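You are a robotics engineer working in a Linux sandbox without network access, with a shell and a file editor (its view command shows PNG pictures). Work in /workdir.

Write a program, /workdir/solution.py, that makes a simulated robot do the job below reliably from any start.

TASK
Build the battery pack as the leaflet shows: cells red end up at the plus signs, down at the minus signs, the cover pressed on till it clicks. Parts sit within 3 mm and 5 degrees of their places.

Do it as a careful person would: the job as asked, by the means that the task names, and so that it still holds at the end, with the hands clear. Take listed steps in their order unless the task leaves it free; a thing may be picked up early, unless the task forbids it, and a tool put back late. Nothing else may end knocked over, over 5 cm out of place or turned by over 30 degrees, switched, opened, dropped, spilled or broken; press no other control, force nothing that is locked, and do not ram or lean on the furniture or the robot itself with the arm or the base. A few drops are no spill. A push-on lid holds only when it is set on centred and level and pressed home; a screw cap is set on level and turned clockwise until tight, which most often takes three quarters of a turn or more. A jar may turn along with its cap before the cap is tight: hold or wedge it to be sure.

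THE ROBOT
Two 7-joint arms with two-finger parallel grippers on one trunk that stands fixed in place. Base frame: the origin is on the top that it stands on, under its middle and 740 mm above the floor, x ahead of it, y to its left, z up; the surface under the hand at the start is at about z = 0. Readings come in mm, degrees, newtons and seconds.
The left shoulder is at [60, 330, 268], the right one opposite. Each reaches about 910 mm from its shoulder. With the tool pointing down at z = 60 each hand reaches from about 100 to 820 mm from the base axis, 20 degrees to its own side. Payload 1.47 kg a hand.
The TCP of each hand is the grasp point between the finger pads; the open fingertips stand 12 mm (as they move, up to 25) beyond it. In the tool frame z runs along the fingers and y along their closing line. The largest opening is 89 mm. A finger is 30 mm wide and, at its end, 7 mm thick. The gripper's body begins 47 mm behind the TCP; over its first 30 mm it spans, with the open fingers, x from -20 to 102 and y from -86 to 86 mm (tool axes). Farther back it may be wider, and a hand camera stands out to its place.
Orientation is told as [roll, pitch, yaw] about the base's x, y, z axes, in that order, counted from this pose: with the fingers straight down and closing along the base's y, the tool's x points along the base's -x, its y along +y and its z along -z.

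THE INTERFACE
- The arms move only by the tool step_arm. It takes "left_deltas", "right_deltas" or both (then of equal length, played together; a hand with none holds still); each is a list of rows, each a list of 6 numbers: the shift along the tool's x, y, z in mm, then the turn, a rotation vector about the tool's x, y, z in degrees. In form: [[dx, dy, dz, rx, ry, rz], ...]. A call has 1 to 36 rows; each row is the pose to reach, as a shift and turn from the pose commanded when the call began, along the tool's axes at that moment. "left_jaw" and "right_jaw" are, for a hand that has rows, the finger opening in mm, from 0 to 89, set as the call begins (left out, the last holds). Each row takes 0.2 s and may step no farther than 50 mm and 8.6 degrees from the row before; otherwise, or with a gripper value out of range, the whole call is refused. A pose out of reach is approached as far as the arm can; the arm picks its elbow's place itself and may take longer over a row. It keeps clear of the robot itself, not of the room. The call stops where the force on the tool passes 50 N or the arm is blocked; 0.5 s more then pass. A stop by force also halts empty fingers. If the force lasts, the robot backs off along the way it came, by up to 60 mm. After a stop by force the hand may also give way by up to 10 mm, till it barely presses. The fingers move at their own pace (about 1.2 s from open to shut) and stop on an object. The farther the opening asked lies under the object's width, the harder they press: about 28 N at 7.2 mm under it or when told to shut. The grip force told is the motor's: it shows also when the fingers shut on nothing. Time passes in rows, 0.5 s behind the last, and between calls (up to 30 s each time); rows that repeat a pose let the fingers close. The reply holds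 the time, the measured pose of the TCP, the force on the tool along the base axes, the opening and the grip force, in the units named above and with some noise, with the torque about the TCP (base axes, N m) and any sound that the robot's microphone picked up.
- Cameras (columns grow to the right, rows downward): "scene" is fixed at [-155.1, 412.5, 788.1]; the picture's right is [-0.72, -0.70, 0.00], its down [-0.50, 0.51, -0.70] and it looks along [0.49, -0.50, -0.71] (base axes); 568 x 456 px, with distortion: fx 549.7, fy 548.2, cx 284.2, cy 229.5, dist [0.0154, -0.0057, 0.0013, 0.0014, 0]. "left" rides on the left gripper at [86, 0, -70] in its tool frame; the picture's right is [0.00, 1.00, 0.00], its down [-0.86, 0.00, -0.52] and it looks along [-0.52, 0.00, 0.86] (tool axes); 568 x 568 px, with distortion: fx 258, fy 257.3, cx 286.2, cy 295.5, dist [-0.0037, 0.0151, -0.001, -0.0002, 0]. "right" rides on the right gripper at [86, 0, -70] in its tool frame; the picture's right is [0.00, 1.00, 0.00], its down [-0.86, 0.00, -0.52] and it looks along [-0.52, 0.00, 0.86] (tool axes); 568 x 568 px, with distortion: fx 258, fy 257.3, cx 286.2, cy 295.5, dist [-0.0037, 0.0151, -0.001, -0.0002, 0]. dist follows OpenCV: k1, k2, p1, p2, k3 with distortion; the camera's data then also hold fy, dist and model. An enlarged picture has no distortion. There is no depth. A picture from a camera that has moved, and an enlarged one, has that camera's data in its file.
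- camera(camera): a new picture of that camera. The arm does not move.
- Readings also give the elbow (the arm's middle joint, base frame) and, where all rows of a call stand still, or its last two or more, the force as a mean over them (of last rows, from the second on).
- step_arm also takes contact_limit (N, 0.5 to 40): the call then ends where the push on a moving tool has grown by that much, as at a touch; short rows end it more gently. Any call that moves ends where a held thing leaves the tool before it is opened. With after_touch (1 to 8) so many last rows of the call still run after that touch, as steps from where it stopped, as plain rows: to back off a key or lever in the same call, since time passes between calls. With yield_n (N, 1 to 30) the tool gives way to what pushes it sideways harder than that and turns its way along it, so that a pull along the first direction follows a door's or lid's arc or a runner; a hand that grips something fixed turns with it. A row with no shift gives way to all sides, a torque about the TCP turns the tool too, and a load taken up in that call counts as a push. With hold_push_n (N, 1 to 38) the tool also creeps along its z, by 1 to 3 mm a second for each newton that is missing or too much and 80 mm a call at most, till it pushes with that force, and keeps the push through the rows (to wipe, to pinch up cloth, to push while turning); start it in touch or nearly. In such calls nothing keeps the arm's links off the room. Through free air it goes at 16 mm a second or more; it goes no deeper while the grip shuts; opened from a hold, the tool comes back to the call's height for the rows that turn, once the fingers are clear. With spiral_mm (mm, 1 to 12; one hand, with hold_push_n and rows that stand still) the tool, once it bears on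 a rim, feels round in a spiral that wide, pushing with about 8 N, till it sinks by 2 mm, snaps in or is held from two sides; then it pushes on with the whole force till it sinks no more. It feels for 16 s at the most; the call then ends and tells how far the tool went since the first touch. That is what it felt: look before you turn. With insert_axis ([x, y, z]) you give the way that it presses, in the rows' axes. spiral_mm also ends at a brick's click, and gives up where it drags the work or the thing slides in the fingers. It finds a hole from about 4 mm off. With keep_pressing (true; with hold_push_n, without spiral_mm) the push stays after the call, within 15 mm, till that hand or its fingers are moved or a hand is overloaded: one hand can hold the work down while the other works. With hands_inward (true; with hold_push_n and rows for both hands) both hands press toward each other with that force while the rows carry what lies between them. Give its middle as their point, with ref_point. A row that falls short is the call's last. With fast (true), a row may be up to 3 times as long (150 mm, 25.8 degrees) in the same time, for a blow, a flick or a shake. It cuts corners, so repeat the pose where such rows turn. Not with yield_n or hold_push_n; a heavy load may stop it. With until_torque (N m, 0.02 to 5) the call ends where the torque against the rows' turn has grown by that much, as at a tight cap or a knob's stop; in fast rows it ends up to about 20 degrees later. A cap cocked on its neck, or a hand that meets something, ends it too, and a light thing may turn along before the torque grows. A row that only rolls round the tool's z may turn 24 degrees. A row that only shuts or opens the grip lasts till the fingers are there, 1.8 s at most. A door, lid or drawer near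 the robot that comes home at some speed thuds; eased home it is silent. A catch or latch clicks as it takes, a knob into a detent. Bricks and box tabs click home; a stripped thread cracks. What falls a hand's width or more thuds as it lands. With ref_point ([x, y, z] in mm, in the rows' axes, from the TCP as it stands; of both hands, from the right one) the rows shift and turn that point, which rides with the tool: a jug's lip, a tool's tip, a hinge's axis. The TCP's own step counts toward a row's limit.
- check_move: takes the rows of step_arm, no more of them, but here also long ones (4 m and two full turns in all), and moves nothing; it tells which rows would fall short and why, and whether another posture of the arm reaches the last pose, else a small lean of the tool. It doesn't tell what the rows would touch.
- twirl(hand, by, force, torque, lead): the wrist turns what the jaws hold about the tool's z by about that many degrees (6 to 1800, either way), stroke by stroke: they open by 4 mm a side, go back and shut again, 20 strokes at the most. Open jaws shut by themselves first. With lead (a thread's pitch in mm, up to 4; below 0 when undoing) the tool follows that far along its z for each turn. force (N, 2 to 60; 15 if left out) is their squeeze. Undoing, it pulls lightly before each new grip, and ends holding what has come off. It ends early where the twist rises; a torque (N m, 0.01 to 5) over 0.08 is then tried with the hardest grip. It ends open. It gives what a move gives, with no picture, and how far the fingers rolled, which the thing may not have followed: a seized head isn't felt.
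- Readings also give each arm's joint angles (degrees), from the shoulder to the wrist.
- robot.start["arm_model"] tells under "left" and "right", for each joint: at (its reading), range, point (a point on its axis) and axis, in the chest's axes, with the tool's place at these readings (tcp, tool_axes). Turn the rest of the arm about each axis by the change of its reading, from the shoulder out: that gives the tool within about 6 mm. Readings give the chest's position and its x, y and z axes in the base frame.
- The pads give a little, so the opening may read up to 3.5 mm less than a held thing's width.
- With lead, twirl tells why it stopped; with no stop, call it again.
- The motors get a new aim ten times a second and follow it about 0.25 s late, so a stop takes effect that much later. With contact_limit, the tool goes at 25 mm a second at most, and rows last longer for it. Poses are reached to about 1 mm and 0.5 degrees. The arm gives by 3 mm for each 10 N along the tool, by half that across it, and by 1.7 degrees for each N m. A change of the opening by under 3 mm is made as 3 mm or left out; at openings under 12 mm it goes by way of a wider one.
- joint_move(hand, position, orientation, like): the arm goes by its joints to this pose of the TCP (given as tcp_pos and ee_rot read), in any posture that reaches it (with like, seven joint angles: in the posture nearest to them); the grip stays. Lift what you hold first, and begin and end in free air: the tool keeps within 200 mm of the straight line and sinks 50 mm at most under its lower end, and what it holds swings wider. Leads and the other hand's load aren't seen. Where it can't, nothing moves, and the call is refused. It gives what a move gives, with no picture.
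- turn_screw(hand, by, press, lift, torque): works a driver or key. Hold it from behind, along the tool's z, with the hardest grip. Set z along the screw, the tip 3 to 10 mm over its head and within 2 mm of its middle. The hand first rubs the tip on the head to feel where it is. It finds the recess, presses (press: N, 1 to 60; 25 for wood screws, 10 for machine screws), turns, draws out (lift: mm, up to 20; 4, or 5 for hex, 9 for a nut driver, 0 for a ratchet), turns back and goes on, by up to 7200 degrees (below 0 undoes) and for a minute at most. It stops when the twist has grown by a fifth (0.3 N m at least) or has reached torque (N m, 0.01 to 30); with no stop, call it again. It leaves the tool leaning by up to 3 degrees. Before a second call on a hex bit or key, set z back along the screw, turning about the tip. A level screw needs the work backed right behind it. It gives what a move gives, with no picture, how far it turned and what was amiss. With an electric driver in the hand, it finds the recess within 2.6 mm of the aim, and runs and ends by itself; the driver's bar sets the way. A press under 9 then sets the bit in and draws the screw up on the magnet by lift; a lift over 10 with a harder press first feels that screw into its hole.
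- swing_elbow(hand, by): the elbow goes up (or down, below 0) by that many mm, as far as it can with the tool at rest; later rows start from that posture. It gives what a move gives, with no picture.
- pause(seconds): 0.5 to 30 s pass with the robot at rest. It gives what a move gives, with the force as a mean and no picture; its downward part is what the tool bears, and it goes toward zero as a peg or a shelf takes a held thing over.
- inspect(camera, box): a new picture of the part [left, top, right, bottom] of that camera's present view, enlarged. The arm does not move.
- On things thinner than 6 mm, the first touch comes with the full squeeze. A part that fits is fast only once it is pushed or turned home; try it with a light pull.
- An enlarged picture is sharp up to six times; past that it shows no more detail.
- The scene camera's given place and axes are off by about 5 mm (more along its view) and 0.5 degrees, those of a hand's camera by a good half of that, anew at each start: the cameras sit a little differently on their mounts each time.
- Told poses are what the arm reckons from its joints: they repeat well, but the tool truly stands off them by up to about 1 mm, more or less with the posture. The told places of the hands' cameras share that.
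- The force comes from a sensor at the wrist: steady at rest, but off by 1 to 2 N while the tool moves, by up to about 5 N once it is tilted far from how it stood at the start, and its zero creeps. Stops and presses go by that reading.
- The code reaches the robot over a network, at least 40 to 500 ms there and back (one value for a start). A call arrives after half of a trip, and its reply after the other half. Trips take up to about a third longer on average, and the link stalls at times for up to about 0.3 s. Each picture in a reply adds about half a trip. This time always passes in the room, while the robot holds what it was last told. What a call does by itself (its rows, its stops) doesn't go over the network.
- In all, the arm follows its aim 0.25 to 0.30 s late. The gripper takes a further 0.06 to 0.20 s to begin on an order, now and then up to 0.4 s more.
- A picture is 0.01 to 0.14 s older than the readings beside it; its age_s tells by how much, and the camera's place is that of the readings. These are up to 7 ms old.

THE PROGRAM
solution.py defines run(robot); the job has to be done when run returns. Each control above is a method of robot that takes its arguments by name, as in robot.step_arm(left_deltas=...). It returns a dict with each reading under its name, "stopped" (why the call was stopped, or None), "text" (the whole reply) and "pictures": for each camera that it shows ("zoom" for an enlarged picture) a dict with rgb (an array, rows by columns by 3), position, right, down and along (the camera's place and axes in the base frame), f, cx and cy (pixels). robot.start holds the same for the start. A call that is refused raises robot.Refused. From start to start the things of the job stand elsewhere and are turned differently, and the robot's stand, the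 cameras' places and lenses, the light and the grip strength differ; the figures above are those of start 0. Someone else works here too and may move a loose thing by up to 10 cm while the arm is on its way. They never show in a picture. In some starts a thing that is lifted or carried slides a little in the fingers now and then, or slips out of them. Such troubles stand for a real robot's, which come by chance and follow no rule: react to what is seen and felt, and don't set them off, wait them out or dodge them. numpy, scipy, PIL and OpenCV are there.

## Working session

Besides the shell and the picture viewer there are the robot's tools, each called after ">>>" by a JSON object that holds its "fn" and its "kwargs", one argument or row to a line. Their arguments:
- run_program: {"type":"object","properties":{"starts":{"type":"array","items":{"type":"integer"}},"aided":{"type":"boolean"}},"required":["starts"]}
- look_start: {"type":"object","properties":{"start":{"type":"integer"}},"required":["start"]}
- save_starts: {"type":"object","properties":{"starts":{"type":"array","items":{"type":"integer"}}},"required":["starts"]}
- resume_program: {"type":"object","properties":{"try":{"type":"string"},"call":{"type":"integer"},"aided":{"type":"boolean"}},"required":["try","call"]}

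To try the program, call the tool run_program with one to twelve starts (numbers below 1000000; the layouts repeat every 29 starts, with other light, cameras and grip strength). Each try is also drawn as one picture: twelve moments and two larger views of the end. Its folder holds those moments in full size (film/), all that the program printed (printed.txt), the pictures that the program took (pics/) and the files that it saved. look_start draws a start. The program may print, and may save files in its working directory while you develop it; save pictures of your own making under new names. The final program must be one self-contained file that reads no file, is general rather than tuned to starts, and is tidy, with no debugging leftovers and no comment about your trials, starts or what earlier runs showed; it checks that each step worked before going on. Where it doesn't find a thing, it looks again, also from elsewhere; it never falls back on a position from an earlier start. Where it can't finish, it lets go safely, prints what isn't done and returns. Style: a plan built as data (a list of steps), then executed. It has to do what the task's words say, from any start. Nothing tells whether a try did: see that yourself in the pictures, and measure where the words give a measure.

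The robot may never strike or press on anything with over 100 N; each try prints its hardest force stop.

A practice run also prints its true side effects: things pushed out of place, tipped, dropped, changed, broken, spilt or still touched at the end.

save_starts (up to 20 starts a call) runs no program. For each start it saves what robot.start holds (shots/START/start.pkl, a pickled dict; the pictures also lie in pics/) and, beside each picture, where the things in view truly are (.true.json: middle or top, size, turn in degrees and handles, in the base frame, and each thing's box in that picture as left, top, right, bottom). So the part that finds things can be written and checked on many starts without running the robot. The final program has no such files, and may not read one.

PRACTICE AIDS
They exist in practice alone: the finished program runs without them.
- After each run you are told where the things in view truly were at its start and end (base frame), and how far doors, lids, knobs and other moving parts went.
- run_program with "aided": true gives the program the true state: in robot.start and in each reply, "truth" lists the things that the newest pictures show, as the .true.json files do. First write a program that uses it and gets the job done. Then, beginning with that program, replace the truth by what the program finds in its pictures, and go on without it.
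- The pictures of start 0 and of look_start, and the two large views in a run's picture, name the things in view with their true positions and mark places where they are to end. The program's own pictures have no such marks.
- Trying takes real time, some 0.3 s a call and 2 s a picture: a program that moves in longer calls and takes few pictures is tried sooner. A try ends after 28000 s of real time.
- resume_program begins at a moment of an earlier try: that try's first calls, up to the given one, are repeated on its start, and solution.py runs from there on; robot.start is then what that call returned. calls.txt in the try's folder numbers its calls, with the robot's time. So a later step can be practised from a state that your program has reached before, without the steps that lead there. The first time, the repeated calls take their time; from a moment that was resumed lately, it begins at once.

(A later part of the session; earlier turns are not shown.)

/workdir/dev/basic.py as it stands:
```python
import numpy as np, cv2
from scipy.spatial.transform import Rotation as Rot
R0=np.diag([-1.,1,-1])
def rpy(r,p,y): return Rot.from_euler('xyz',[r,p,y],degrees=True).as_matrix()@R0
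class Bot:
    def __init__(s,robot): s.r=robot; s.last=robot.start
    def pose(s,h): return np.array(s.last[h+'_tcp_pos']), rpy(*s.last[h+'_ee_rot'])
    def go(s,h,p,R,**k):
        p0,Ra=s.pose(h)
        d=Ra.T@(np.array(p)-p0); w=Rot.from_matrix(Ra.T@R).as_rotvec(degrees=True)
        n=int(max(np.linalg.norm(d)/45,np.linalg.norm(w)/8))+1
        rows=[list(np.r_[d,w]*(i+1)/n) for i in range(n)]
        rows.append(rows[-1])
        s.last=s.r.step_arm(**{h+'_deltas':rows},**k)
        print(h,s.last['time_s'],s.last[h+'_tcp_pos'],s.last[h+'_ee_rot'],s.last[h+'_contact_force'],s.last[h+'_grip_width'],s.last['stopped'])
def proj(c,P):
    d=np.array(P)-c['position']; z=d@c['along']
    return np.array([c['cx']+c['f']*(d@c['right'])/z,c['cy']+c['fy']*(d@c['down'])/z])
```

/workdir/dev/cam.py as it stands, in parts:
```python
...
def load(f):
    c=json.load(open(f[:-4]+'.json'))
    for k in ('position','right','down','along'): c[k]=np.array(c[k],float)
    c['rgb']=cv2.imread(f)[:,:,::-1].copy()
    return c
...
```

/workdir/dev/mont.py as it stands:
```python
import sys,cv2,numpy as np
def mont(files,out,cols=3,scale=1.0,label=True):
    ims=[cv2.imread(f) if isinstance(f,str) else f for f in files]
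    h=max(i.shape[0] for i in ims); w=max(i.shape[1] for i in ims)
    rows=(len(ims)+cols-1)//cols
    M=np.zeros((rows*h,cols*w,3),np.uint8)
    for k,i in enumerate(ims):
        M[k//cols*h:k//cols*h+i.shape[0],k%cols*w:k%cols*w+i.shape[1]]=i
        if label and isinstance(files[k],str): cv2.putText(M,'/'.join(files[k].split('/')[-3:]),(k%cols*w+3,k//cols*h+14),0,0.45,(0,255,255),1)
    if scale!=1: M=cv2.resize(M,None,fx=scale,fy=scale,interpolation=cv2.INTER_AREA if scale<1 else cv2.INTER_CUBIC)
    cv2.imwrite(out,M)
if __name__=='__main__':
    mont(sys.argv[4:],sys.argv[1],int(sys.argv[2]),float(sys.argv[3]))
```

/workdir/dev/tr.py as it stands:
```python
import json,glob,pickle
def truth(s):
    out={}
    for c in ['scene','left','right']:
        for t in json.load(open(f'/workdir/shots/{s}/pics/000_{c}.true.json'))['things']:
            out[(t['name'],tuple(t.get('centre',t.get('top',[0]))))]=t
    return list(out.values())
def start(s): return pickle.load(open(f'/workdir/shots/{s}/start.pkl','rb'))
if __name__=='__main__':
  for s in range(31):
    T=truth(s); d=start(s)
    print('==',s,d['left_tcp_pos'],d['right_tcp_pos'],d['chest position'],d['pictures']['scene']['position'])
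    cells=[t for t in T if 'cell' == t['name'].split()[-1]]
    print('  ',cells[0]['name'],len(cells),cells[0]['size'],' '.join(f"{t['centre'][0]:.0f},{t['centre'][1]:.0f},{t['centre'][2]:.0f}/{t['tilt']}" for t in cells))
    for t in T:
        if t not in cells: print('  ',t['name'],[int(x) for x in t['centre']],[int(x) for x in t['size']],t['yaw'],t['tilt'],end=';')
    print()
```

View /workdir/view/a.png

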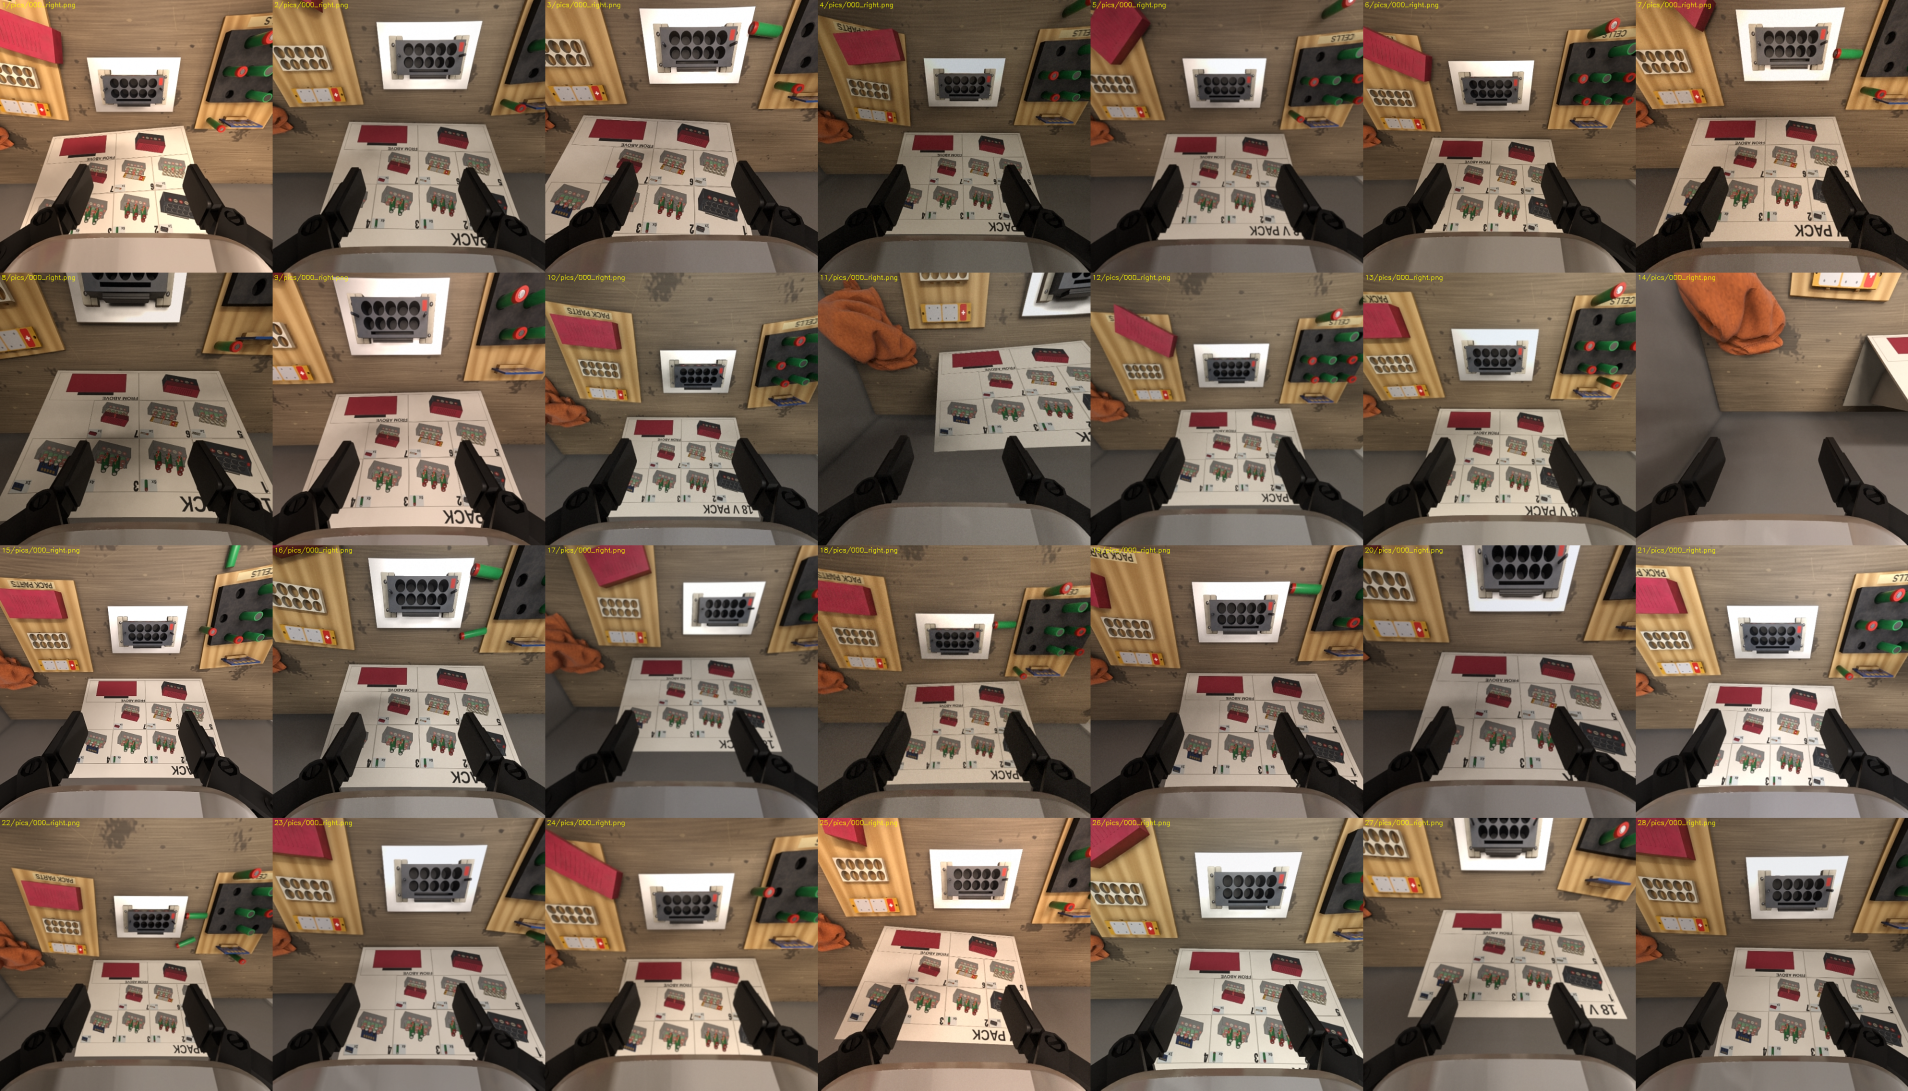

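```bash
cd /workdir/dev; cat > kin.py <<'E'
import numpy as np
from scipy.spatial.transform import Rotation as Rot
from tr import *
from basic import rpy
np.set_printoptions(precision=1,suppress=True,linewidth=150)
class Kin:
    def __init__(s,d,h):
        m=d['arm_model'][h]; s.m={k:np.array(v) for k,v in m.items()}; s.c=np.array(d['chest position'])
    def fk(s,q):
        m=s.m; R=np.eye(3); t=s.c.copy(); P=[];A=[]
        for i in range(7):
            P.append(R@m['point'][i]+t); A.append(R@m['axis'][i])
            Ri=Rot.from_rotvec(m['axis'][i]*np.radians(q[i]-m['at'][i])).as_matrix()
            t=t+R@(m['point'][i]-Ri@m['point'][i]); R=R@Ri
        return R@m['tcp']+t,R@m['tool_axes'].T,np.array(P),np.array(A)
if __name__=='__main__':
    d=start(0)
    for h in ('left','right'):
        k=Kin(d,h)
        for q in ([0]*7,[0,0,0,90,0,0,0],[0,0,0,181,0,0,0]):
            p,R,P,A=k.fk(q); print(h,q,p,R.T.round(2).tolist(),'\n',P.round(1).tolist(),'\n',A.round(2).tolist(),np.linalg.norm(P[4]-P[0]))
    for s in (1,4,7,11,14,16,24):
        d=start(s); print(s,d['left_joint angles'],d['right_joint angles'])
    for s in range(29):
        for t in truth(s):
            c=np.array(t['centre'][:2])
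            for sh in ([60,330],[60,-330]):
                r=np.linalg.norm(c-sh)
                if r<200: print(s,t['name'],c,round(r),t.get('tilt'),t.get('yaw'),end=' | ')
E
python3 kin.py
```

```text
left [0, 0, 0, 0, 0, 0, 0] [ -40.8  330.  1150.1] [[-1.0, 0.0, -0.0], [-0.0, -1.0, -0.0], [-0.0, -0.0, 1.0]] 
 [[60.1, 330.0, 267.8], [60.1, 330.0, 267.8], [60.1, 330.0, 560.8], [112.6, 330.0, 560.9], [35.2, 330.0, 903.4], [35.2, 330.0, 903.4], [-40.8, 330.0, 1000.3]] 
 [[0.0, 0.0, -1.0], [-0.0, 1.0, 0.0], [-0.0, 0.0, -1.0], [-0.0, 1.0, -0.0], [0.0, -0.0, -1.0], [-0.0, 1.0, -0.0], [0.0, 0.0, -1.0]] 636.0619328472269
left [0, 0, 0, 90, 0, 0, 0] [701.9 330.1 714.2] [[-0.0, 0.0, 1.0], [0.0, -1.0, 0.0], [1.0, 0.0, 0.0]] 
 [[60.1, 330.0, 267.8], [60.1, 330.0, 267.8], [60.1, 330.0, 560.8], [112.6, 330.0, 560.9], [455.1, 330.1, 638.3], [455.1, 330.1, 638.3], [552.1, 330.0, 714.3]] 
 [[0.0, 0.0, -1.0], [-0.0, 1.0, 0.0], [-0.0, 0.0, -1.0], [-0.0, 1.0, -0.0], [-1.0, -0.0, 0.0], [-0.0, 1.0, -0.0], [-1.0, -0.0, -0.0]] 541.5830054916447
left [0, 0, 0, 181, 0, 0, 0] [255.6 330.  -31. ] [[1.0, 0.0, -0.02], [0.0, -1.0, 0.0], [-0.02, -0.0, -1.0]] 
 [[60.1, 330.0, 267.8], [60.1, 330.0, 267.8], [60.1, 330.0, 560.8], [112.6, 330.0, 560.9], [184.0, 330.0, 217.1], [184.0, 330.0, 217.1], [258.3, 330.0, 118.8]] 
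 [[0.0, 0.0, -1.0], [-0.0, 1.0, 0.0], [-0.0, 0.0, -1.0], [-0.0, 1.0, -0.0], [0.02, 0.0, 1.0], [-0.0, 1.0, 0.0], [0.02, 0.0, 1.0]] 133.8982265168397
right [0, 0, 0, 0, 0, 0, 0] [ -40.9 -330.1 1150.1] [[-1.0, 0.0, -0.0], [-0.0, -1.0, -0.0], [-0.0, -0.0, 1.0]] 
 [[60.1, -330.0, 267.8], [60.1, -330.0, 267.8], [60.1, -329.9, 560.8], [112.7, -330.0, 560.8], [35.2, -330.0, 903.2], [35.2, -330.0, 903.2], [-40.9, -330.0, 1000.3]] 
 [[0.0, 0.0, 1.0], [-0.0, 1.0, 0.0], [-0.0, 0.0, 1.0], [0.0, 1.0, 0.0], [-0.0, -0.0, 1.0], [0.0, 1.0, 0.0], [-0.0, -0.0, 1.0]] 635.9273056159946
right [0, 0, 0, 90, 0, 0, 0] [ 701.9 -330.1  714.4] [[0.0, 0.0, 1.0], [-0.0, -1.0, 0.0], [1.0, -0.0, -0.0]] 
 [[60.1, -330.0, 267.8], [60.1, -330.0, 267.8], [60.1, -329.9, 560.8], [112.7, -330.0, 560.8], [455.1, -330.0, 638.3], [455.1, -330.0, 638.3], [552.1, -330.0, 714.4]] 
 [[0.0, 0.0, 1.0], [-0.0, 1.0, 0.0], [-0.0, 0.0, 1.0], [0.0, 1.0, 0.0], [1.0, -0.0, 0.0], [0.0, 1.0, -0.0], [1.0, -0.0, -0.0]] 541.5765063134246
right [0, 0, 0, 181, 0, 0, 0] [ 255.9 -330.1  -31. ] [[1.0, 0.0, -0.02], [0.0, -1.0, 0.0], [-0.02, -0.0, -1.0]] 
 [[60.1, -330.0, 267.8], [60.1, -330.0, 267.8], [60.1, -329.9, 560.8], [112.7, -330.0, 560.8], [184.2, -330.0, 217.1], [184.2, -330.0, 217.1], [258.5, -330.0, 118.8]] 
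 [[0.0, 0.0, 1.0], [-0.0, 1.0, 0.0], [-0.0, 0.0, 1.0], [0.0, 1.0, 0.0], [-0.02, -0.0, -1.0], [-0.0, 1.0, -0.0], [-0.02, -0.0, -1.0]] 134.0397897479995
1 [-97.0, -18.8, 33.4, 118.3, 10.5, 77.8, 112.7] [37.0, -7.7, 4.1, 115.7, 0.6, 72.1, -139.2]
4 [-32.1, -14.2, 5.6, 119.5, 1.4, 74.6, 153.1] [20.8, 1.7, 26.9, 97.0, -0.9, 81.5, -132.1]
7 [-32.6, -19.0, 7.1, 120.8, 2.3, 78.0, 153.7] [35.9, 10.4, 5.6, 92.4, -1.1, 77.2, -138.3]
11 [85.1, -62.8, -37.9, 121.2, -35.7, 111.2, -129.2] [108.1, -36.3, -80.2, 90.6, -35.9, 95.3, -153.6]
14 [-87.9, -15.2, -0.8, 121.2, -0.2, 73.9, 91.4] [-101.8, -23.7, 88.2, 102.2, 24.3, 79.5, 161.7]
16 [-39.2, -23.5, 8.1, 124.9, 3.3, 78.4, 147.5] [33.9, 12.0, 9.0, 90.2, -1.9, 78.0, -137.0]
24 [-52.3, -37.5, 21.4, 128.8, 12.8, 86.8, 144.3] [44.0, 3.9, 4.9, 103.0, -0.3, 73.1, -131.1]
0 red pack cover [ 232. -411.] 190 0 -120.0 | 1 red pack cover [ 250. -277.] 197 0 76.0 | 2 red pack cover [ 168. -465.] 173 0 68.0 | 3 green cell [214. 290.] 159 0 28.0 | 3 red pack cover [ 246. -330.] 186 0 116.0 | 4 green cell [202. 390.] 154 0 -161.0 | 4 green cell [198. 282.] 146 0 12.0 | 5 green cell [201. 282.] 149 0 -89.0 | 6 green cell [212. 238.] 178 0 -164.0 | 7 green cell [193. 398.] 149 90 93.0 | 9 red pack cover [ 256. -311.] 197 0 -94.0 | 10 green cell [172. 180.] 187 0 -46.0 | 11 green cell [182. 279.] 132 0 -116.0 | 11 red pack cover [ 214. -293.] 158 0 -4.0 | 13 green cell [237. 290.] 181 0 -103.0 | 14 green cell [220. 435.] 191 0 -90.0 | 14 green cell [220. 385.] 169 180 -90.0 | 14 green cell [154. 341.] 95 0 -67.0 | 15 green cell [249. 276.] 197 0 -85.0 | 16 green cell [182. 391.] 136 90 -89.0 | 16 green cell [178. 280.] 128 90 90.0 | 20 green cell [141. 225.] 133 0 41.0 | 20 red pack cover [ 233. -420.] 195 0 82.0 | 21 green cell [235. 244.] 195 0 169.0 |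 24 green cell [182. 258.] 142 0 84.0 | 25 red pack cover [ 159. -470.] 171 0 -9.0 | 27 green cell [240. 288.] 185 0 -94.0 | 28 green cell [168. 189.] 178 90 87.0 | 
```

```bash
cd /workdir; cp dev/basic.py solution.py; cat >> solution.py <<'E'
def chk(b,h,poses):
    p0,Ra=b.pose(h)
    rows=[list(np.r_[Ra.T@(np.array(p)-p0),Rot.from_matrix(Ra.T@R).as_rotvec(degrees=True)]) for p,R in poses]
    return b.r.check_move(**{h+'_deltas':rows})['text']
def run(robot):
    b=Bot(robot)
    def J(): print('   J',b.last['left_joint angles'],b.last['left_elbow'],b.last['time_s'])
    def sweep(yaws):
      for r in (95,125,150,175,200):
        for z in (25,75):
          for yaw in yaws:
            P=np.array([60+r*.94,330+r*.34,z])
            print(r,z,yaw,chk(b,'left',[(P+[0,0,90],rpy(0,0,yaw)),(P,rpy(0,0,yaw))])[-150:])
    b.go('left',[330,250,200],rpy(0,0,90));J()
    b.go('left',[330,400,200],rpy(0,0,180));J()
    sweep((110,180))
    b.go('left',[200,385,120],rpy(0,0,180));J()
    b.go('left',[200,385,40],rpy(0,0,180));J()
    robot.camera(camera='scene')
    b.go('left',[200,385,120],rpy(0,0,180));J()
    b.go('left',[330,400,200],rpy(0,0,180));J()
    b.go('left',[330,0,200],rpy(0,0,90));J()
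    b.go('left',[330,400,200],rpy(0,0,180));J()
    for j5 in (165,-165):
      try:
        b.last=robot.joint_move(hand='left',position=[260,400,200],orientation=[0,0,150],like=[-20,-20,0,145,j5,-55,130]);J();print(b.last['left_tcp_pos'],b.last['left_ee_rot'])
      except robot.Refused as e: print(e); continue
      sweep((110,180))
      b.go('left',[155,365,150],rpy(0,0,150));J()
      b.go('left',[155,365,40],rpy(0,0,150));J()
      robot.camera(camera='scene')
      b.go('left',[155,365,150],rpy(0,0,150));J()
      b.go('left',[260,400,200],rpy(0,0,150));J()
    print(' '*2000)
E
```

```text
(no output)
```

>>> {"fn": "run_program", "kwargs": {
  "starts": [0],
  "aided": true
}}

```text
start 0: the program ran to its end; ended at 53 s after 56 calls; force stops 0; side effects: none; picture: runs/006_start0/film.png
truly, at the start (base frame, mm): green cell middle [228.0, 193.0, 42.0], turned -143.0 degrees; green cell middle [272.0, 144.0, 44.0], turned -90.0 degrees; green cell middle [272.0, 94.0, 44.0], turned -90.0 degrees; green cell middle [321.0, 219.0, 44.0], turned -90.0 degrees; green cell middle [321.0, 169.0, 44.0], turned -90.0 degrees; green cell middle [322.0, 119.0, 44.0], turned -90.0 degrees; green cell middle [322.0, 69.0, 44.0], turned -90.0 degrees; green cell middle [371.0, 194.0, 44.0], turned -90.0 degrees; green cell middle [372.0, 144.0, 44.0], turned -90.0 degrees; green cell middle [372.0, 94.0, 44.0], turned -90.0 degrees; blue circuit board middle [445.0, 145.0, 37.0], turned -90.0 degrees; white cell spacer middle [327.0, -467.0, 22.0], turned -91.0 degrees; yellow contact plate middle [405.0, -469.0, 19.0], turned -91.0 degrees; red pack cover middle [232.0, -411.0, 26.0], turned -120.0 degrees; battery leaflet middle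 [604.0, -138.0, 133.0], turned -88.0 degrees; cell housing middle [349.0, -150.0, 53.0], turned -90.0 degrees
truly, at the end (base frame, mm): green cell middle [228.0, 193.0, 42.0], turned -143.0 degrees; green cell middle [272.0, 144.0, 44.0], turned -90.0 degrees; green cell middle [272.0, 94.0, 44.0], turned -90.0 degrees; green cell middle [321.0, 219.0, 44.0], turned -90.0 degrees; green cell middle [321.0, 169.0, 44.0], turned -90.0 degrees; green cell middle [322.0, 119.0, 44.0], turned -90.0 degrees; green cell middle [322.0, 69.0, 44.0], turned -90.0 degrees; green cell middle [371.0, 194.0, 44.0], turned -90.0 degrees; green cell middle [372.0, 144.0, 44.0], turned -90.0 degrees; green cell middle [372.0, 94.0, 44.0], turned -90.0 degrees; blue circuit board middle [445.0, 145.0, 37.0], turned -90.0 degrees; white cell spacer middle [327.0, -467.0, 22.0], turned -91.0 degrees; yellow contact plate middle [405.0, -469.0, 19.0], turned -91.0 degrees; red pack cover middle [232.0, -411.0, 26.0], turned -120.0 degrees; battery leaflet middle [604.0, -138.0, 133.0], turned -88.0 degrees; cell housing middle [349.0, -150.0, 53.0], turned -90.0 degrees
2.4, 370.2, 157.3] [0.1, -0.1, 150.0] [-0.2, 0.2, 0.1] 88.9 None
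   J [-4.4, -36.6, -8.9, 160.9, 173.6, -55.7, 142.1] [-72.9, 328.0, 534.1] 48.1
left 50.0 [172.4, 370.2, 157.4] [0.1, -0.1, 150.0] [-0.1, -0.2, 0.2] 88.9 None
   J [-4.4, -36.6, -8.9, 160.9, 173.6, -55.7, 142.1] [-72.9, 328.0, 534.1] 50.0
left 51.8 [259.8, 400.8, 199.9] [0.2, -0.1, 150.0] [-0.2, 0.1, 0.2] 88.9 None
   J [-2.7, -19.0, -13.0, 140.5, 175.1, -58.3, 137.5] [13.0, 340.0, 562.1] 51.8
it found no way there; nothing moved
```

```bash
cd /workdir; sed 's/ *$//; s/(1 is at the shoulder)//; s/left hand would fall short//' runs/006_start0/printed.txt; python3 dev/mont.py view/a.png 3 1 $(ls runs/006_start0/pics/*.png | tail -3)
```

```text
left 3.4 [329.5, 249.8, 200.2] [0.3, 0.0, 89.8] [0.1, 0.4, 0.3] 88.9 None
   J [32.7, -38.1, -14.6, 153.7, -9.8, 64.1, -64.8] [-51.1, 417.0, 530.0] 3.4
left 7.0 [329.7, 399.9, 199.8] [0.1, 0.1, -179.9] [0.4, 0.4, 0.6] 88.9 None
   J [0.2, -39.0, -13.5, 154.6, -9.3, 63.8, -6.2] [-84.0, 342.9, 528.1] 7.0
95 25 110 fall short: row 1, 2 (row 1: the arm would meet the robot's body; short by 56.0 mm and 20.0 degrees; no clear posture reaches the last pose from here)
95 25 180  fall short: row 1, 2 (row 1: the arm would meet the robot's body; short by 41.0 mm and 0.0 degrees; no clear posture reaches the last pose from here)
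95 75 110 fall short: row 1, 2 (row 1: the arm would meet the robot's body; short by 47.0 mm and 18.0 degrees; no clear posture reaches the last pose from here)
95 75 180  fall short: row 1, 2 (row 1: the arm would meet the robot's body; short by 37.0 mm and 0.0 degrees; no clear posture reaches the last pose from here)
125 25 110 fall short: row 1, 2 (row 1: the arm would meet the robot's body; short by 33.0 mm and 13.0 degrees; no clear posture reaches the last pose from here)
125 25 180 0 mm and 0.0 degrees; no clear posture reaches the last pose from here; it does with the tool turned by [-15.0, 0.0, 0.0] degrees about the base axes)
125 75 110 fall short: row 1, 2 (row 1: the arm would meet the robot's body; short by 25.0 mm and 11.0 degrees; no clear posture reaches the last pose from here)
125 75 180 0 mm and 0.0 degrees; no clear posture reaches the last pose from here; it does with the tool turned by [-15.0, 0.0, 0.0] degrees about the base axes)
150 25 110 0 mm and 3.0 degrees; no clear posture reaches the last pose from here; it does with the tool turned by [-14.0, 6.0, 0.0] degrees about the base axes)
150 25 180 short: row 2 (row 2: joint 2, 4 at its end ; short by 61.0 mm and 0.0 degrees; another posture of the arm reaches the last pose)
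150 75 110 0 mm and 0.0 degrees; no clear posture reaches the last pose from here; it does with the tool turned by [-14.0, 6.0, 0.0] degrees about the base axes)
150 75 180 short: row 2 (row 2: joint 2, 4 at its end ; short by 12.0 mm and 0.0 degrees; another posture of the arm reaches the last pose)
175 25 110 ould fall short: row 2 (row 2: the arm would meet the robot's body; short by 7.0 mm and 0.0 degrees; another posture of the arm reaches the last pose)
175 25 180 ould fall short: row 2 (row 2: the arm would meet the robot's body; short by 7.0 mm and 0.0 degrees; another posture of the arm reaches the last pose)
175 75 110 every row is in reach
175 75 180 every row is in reach
200 25 110 every row is in reach
200 25 180 every row is in reach
200 75 110 every row is in reach
200 75 180 every row is in reach
left 18.3 [200.5, 385.1, 119.1] [0.1, 0.2, 180.0] [-0.2, -0.2, 0.3] 88.9 None
   J [8.8, -88.4, -37.8, 180.8, -37.8, 87.6, 9.2] [-223.1, 406.0, 318.0] 18.3
left 19.6 [201.3, 385.1, 86.0] [0.2, 0.1, -179.9] [0.1, 0.0, 0.4] 88.9 None
   J [26.3, -115.8, -67.5, 181.1, -66.9, 115.2, 27.6] [-162.9, 493.9, 159.1] 19.6
left 21.6 [200.3, 385.7, 119.6] [-0.4, 0.0, -180.0] [0.0, -0.1, -0.2] 88.9 None
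   J [32.7, -109.4, -53.0, 177.0, -54.2, 111.4, 30.1] [-159.0, 519.9, 200.1] 21.6
left 23.6 [330.4, 400.0, 199.7] [-0.1, -0.1, -179.9] [-0.1, 0.1, -0.3] 88.9 None
   J [62.5, -78.7, -54.0, 148.7, -53.2, 97.7, 37.6] [-32.0, 599.0, 356.0] 23.6
left 27.2 [328.7, -0.1, 201.5] [-0.2, 0.1, 89.8] [0.3, 0.1, -0.2] 88.9 None
   J [143.9, -53.6, -74.0, 124.7, -51.7, 81.0, 0.6] [272.8, 423.0, 454.0] 27.2
left 30.8 [328.9, 400.2, 199.0] [0.0, -0.4, -180.0] [0.0, -0.3, 0.2] 88.9 None
   J [62.1, -78.4, -54.1, 148.8, -52.9, 97.5, 37.1] [-33.8, 598.0, 356.9] 30.8
   J [-2.1, -19.3, -13.0, 140.8, 174.7, -58.2, 138.4] [10.9, 340.2, 561.0] 36.4
[260.0, 399.9, 199.8] [-0.2, -0.1, 150.0]
95 25 110 fall short: row 1, 2 (row 1: the arm would meet the robot's body; short by 63.0 mm and 17.0 degrees; no clear posture reaches the last pose from here)
95 25 180 fall short: row 1, 2 (row 1: the arm would meet the robot's body; short by 44.0 mm and 10.0 degrees; no clear posture reaches the last pose from here)
95 75 110 fall short: row 1, 2 (row 1: the arm would meet the robot's body; short by 55.0 mm and 18.0 degrees; no clear posture reaches the last pose from here)
95 75 180 fall short: row 1, 2 (row 1: the arm would meet the robot's body; short by 38.0 mm and 10.0 degrees; no clear posture reaches the last pose from here)
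125 25 110 fall short: row 1, 2 (row 1: the arm would meet the robot's body; short by 39.0 mm and 13.0 degrees; no clear posture reaches the last pose from here)
125 25 180 0 mm and 1.0 degrees; no clear posture reaches the last pose from here; it does with the tool turned by [-15.0, 0.0, 0.0] degrees about the base axes)
125 75 110 fall short: row 1, 2 (row 1: the arm would meet the robot's body; short by 29.0 mm and 12.0 degrees; no clear posture reaches the last pose from here)
125 75 180 0 mm and 2.0 degrees; no clear posture reaches the last pose from here; it does with the tool turned by [-15.0, 0.0, 0.0] degrees about the base axes)
150 25 110 0 mm and 4.0 degrees; no clear posture reaches the last pose from here; it does with the tool turned by [-5.0, 14.0, 0.0] degrees about the base axes)
150 25 180 every row is in reach
150 75 110 0 mm and 0.0 degrees; no clear posture reaches the last pose from here; it does with the tool turned by [-14.0, 6.0, 0.0] degrees about the base axes)
150 75 180 every row is in reach
175 25 110 every row is in reach
175 25 180 all short: row 2 (row 2: joint 5 at its end ; short by 6.0 mm and 0.0 degrees; another posture of the arm reaches the last pose)
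175 75 110 every row is in reach
175 75 180 every row is in reach
200 25 110 every row is in reach
200 25 180 ll short: row 2 (row 2: joint 5 at its end ; short by 20.0 mm and 0.0 degrees; another posture of the arm reaches the last pose)
200 75 110 every row is in reach
200 75 180 every row is in reach
left 47.0 [172.4, 370.8, 158.0] [-0.1, -0.1, 150.0] [-0.1, 0.3, 0.3] 88.9 None
   J [-4.4, -37.0, -8.6, 161.0, 173.6, -55.9, 142.3] [-75.0, 327.1, 532.9] 47.0
left 48.1 [172.4, 370.2, 157.3] [0.1, -0.1, 150.0] [-0.2, 0.2, 0.1] 88.9 None
   J [-4.4, -36.6, -8.9, 160.9, 173.6, -55.7, 142.1] [-72.9, 328.0, 534.1] 48.1
left 50.0 [172.4, 370.2, 157.4] [0.1, -0.1, 150.0] [-0.1, -0.2, 0.2] 88.9 None
   J [-4.4, -36.6, -8.9, 160.9, 173.6, -55.7, 142.1] [-72.9, 328.0, 534.1] 50.0
left 51.8 [259.8, 400.8, 199.9] [0.2, -0.1, 150.0] [-0.2, 0.1, 0.2] 88.9 None
   J [-2.7, -19.0, -13.0, 140.5, 175.1, -58.3, 137.5] [13.0, 340.0, 562.1] 51.8
it found no way there; nothing moved
```

```bash
cd /workdir/dev; python3 - <<'E'
from cam import *
from basic import rpy
import re
np.set_printoptions(precision=4,suppress=True,linewidth=150)
t=open('/workdir/runs/003_start0/printed.txt').read()
for h in ('right','left'):
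    P=[eval(x) for x in re.findall(h+r'_tcp_pos: (.*)',t)]; Q=[eval(x) for x in re.findall(h+r'_ee_rot: (.*)',t)]
    for f in sorted(glob.glob(f'/workdir/runs/003_start0/pics/*{h}.png'))[1:]:
        c=load(f)
        i=np.argmin([np.linalg.norm(c['position']-p-rpy(*q)@[86,0,-70]) for p,q in zip(P,Q)]); R=rpy(*Q[i])
        print(h,P[i],np.round(R.T@(c['position']-P[i]),1),R.T@c['along'],R.T@c['right'])
c=load('/workdir/runs/005_start0/pics/050_right.png'); R=rpy(45,.2,0); print(R.T@(c['position']-[320,-33.7,254.4]),R.T@c['along'],R.T@c['right'])
E
```

```text
right [399.2, -137.7, 300.4] [ 86.   -0.9 -70.4] [-0.5174  0.0013  0.8558] [-0.0002  1.     -0.0016]
right [348.9, -150.3, 170.1] [ 85.7  -0.5 -69.8] [-0.5187  0.0008  0.8549] [-0.0056  1.     -0.0043]
right [289.9, -150.2, 99.8] [ 86.1  -0.9 -70.3] [-0.5165  0.0013  0.8562] [ 0.0005  1.     -0.0012]
right [420.6, -149.9, 170.4] [ 86.9  -0.5 -70.1] [-0.5178  0.0008  0.8555] [ 0.0005  1.     -0.0006]
right [474.1, -469.3, 131.2] [ 86.8  -0.3 -69.6] [-0.5172  0.0011  0.8559] [ 0.0016  1.     -0.0003]
right [375.4, -468.4, 129.5] [ 86.7  -0.7 -70.1] [-0.517   0.0018  0.856 ] [ 0.0017  1.     -0.0011]
right [396.6, -467.1, 130.3] [ 86.6  -0.5 -70.2] [-0.518   0.0011  0.8554] [-0.0004  1.     -0.0016]
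right [297.0, -466.7, 129.9] [ 86.3  -0.6 -70.2] [-0.5166  0.0016  0.8563] [ 0.0004  1.     -0.0017]
right [302.4, -411.3, 130.3] [ 86.7  -0.8 -70.1] [-0.5178  0.002   0.8555] [-0.0003  1.     -0.0024]
right [202.2, -410.5, 129.8] [ 86.4  -0.5 -70.6] [-0.5157  0.0012  0.8568] [-0.0006  1.     -0.0017]
left [514.6, 145.2, 129.6] [ 85.5  -0.1 -70. ] [-0.5189  0.0013  0.8548] [ 0.0009  1.     -0.0009]
left [414.9, 144.7, 130.1] [ 84.8  -0.2 -70.4] [-0.5173  0.0015  0.8558] [ 0.0012  1.     -0.0011]
left [392.3, 118.9, 130.1] [ 85.1   0.  -70. ] [-0.5175  0.0012  0.8557] [ 0.0006  1.     -0.0011]
left [292.0, 119.4, 129.7] [ 85.1  -0.3 -70.4] [-0.5177  0.0004  0.8556] [-0.0005  1.     -0.0007]
[ 86.7723  -0.7089 -70.2846] [-0.5181  0.0009  0.8553] [0.0016 1.     0.    ]
```

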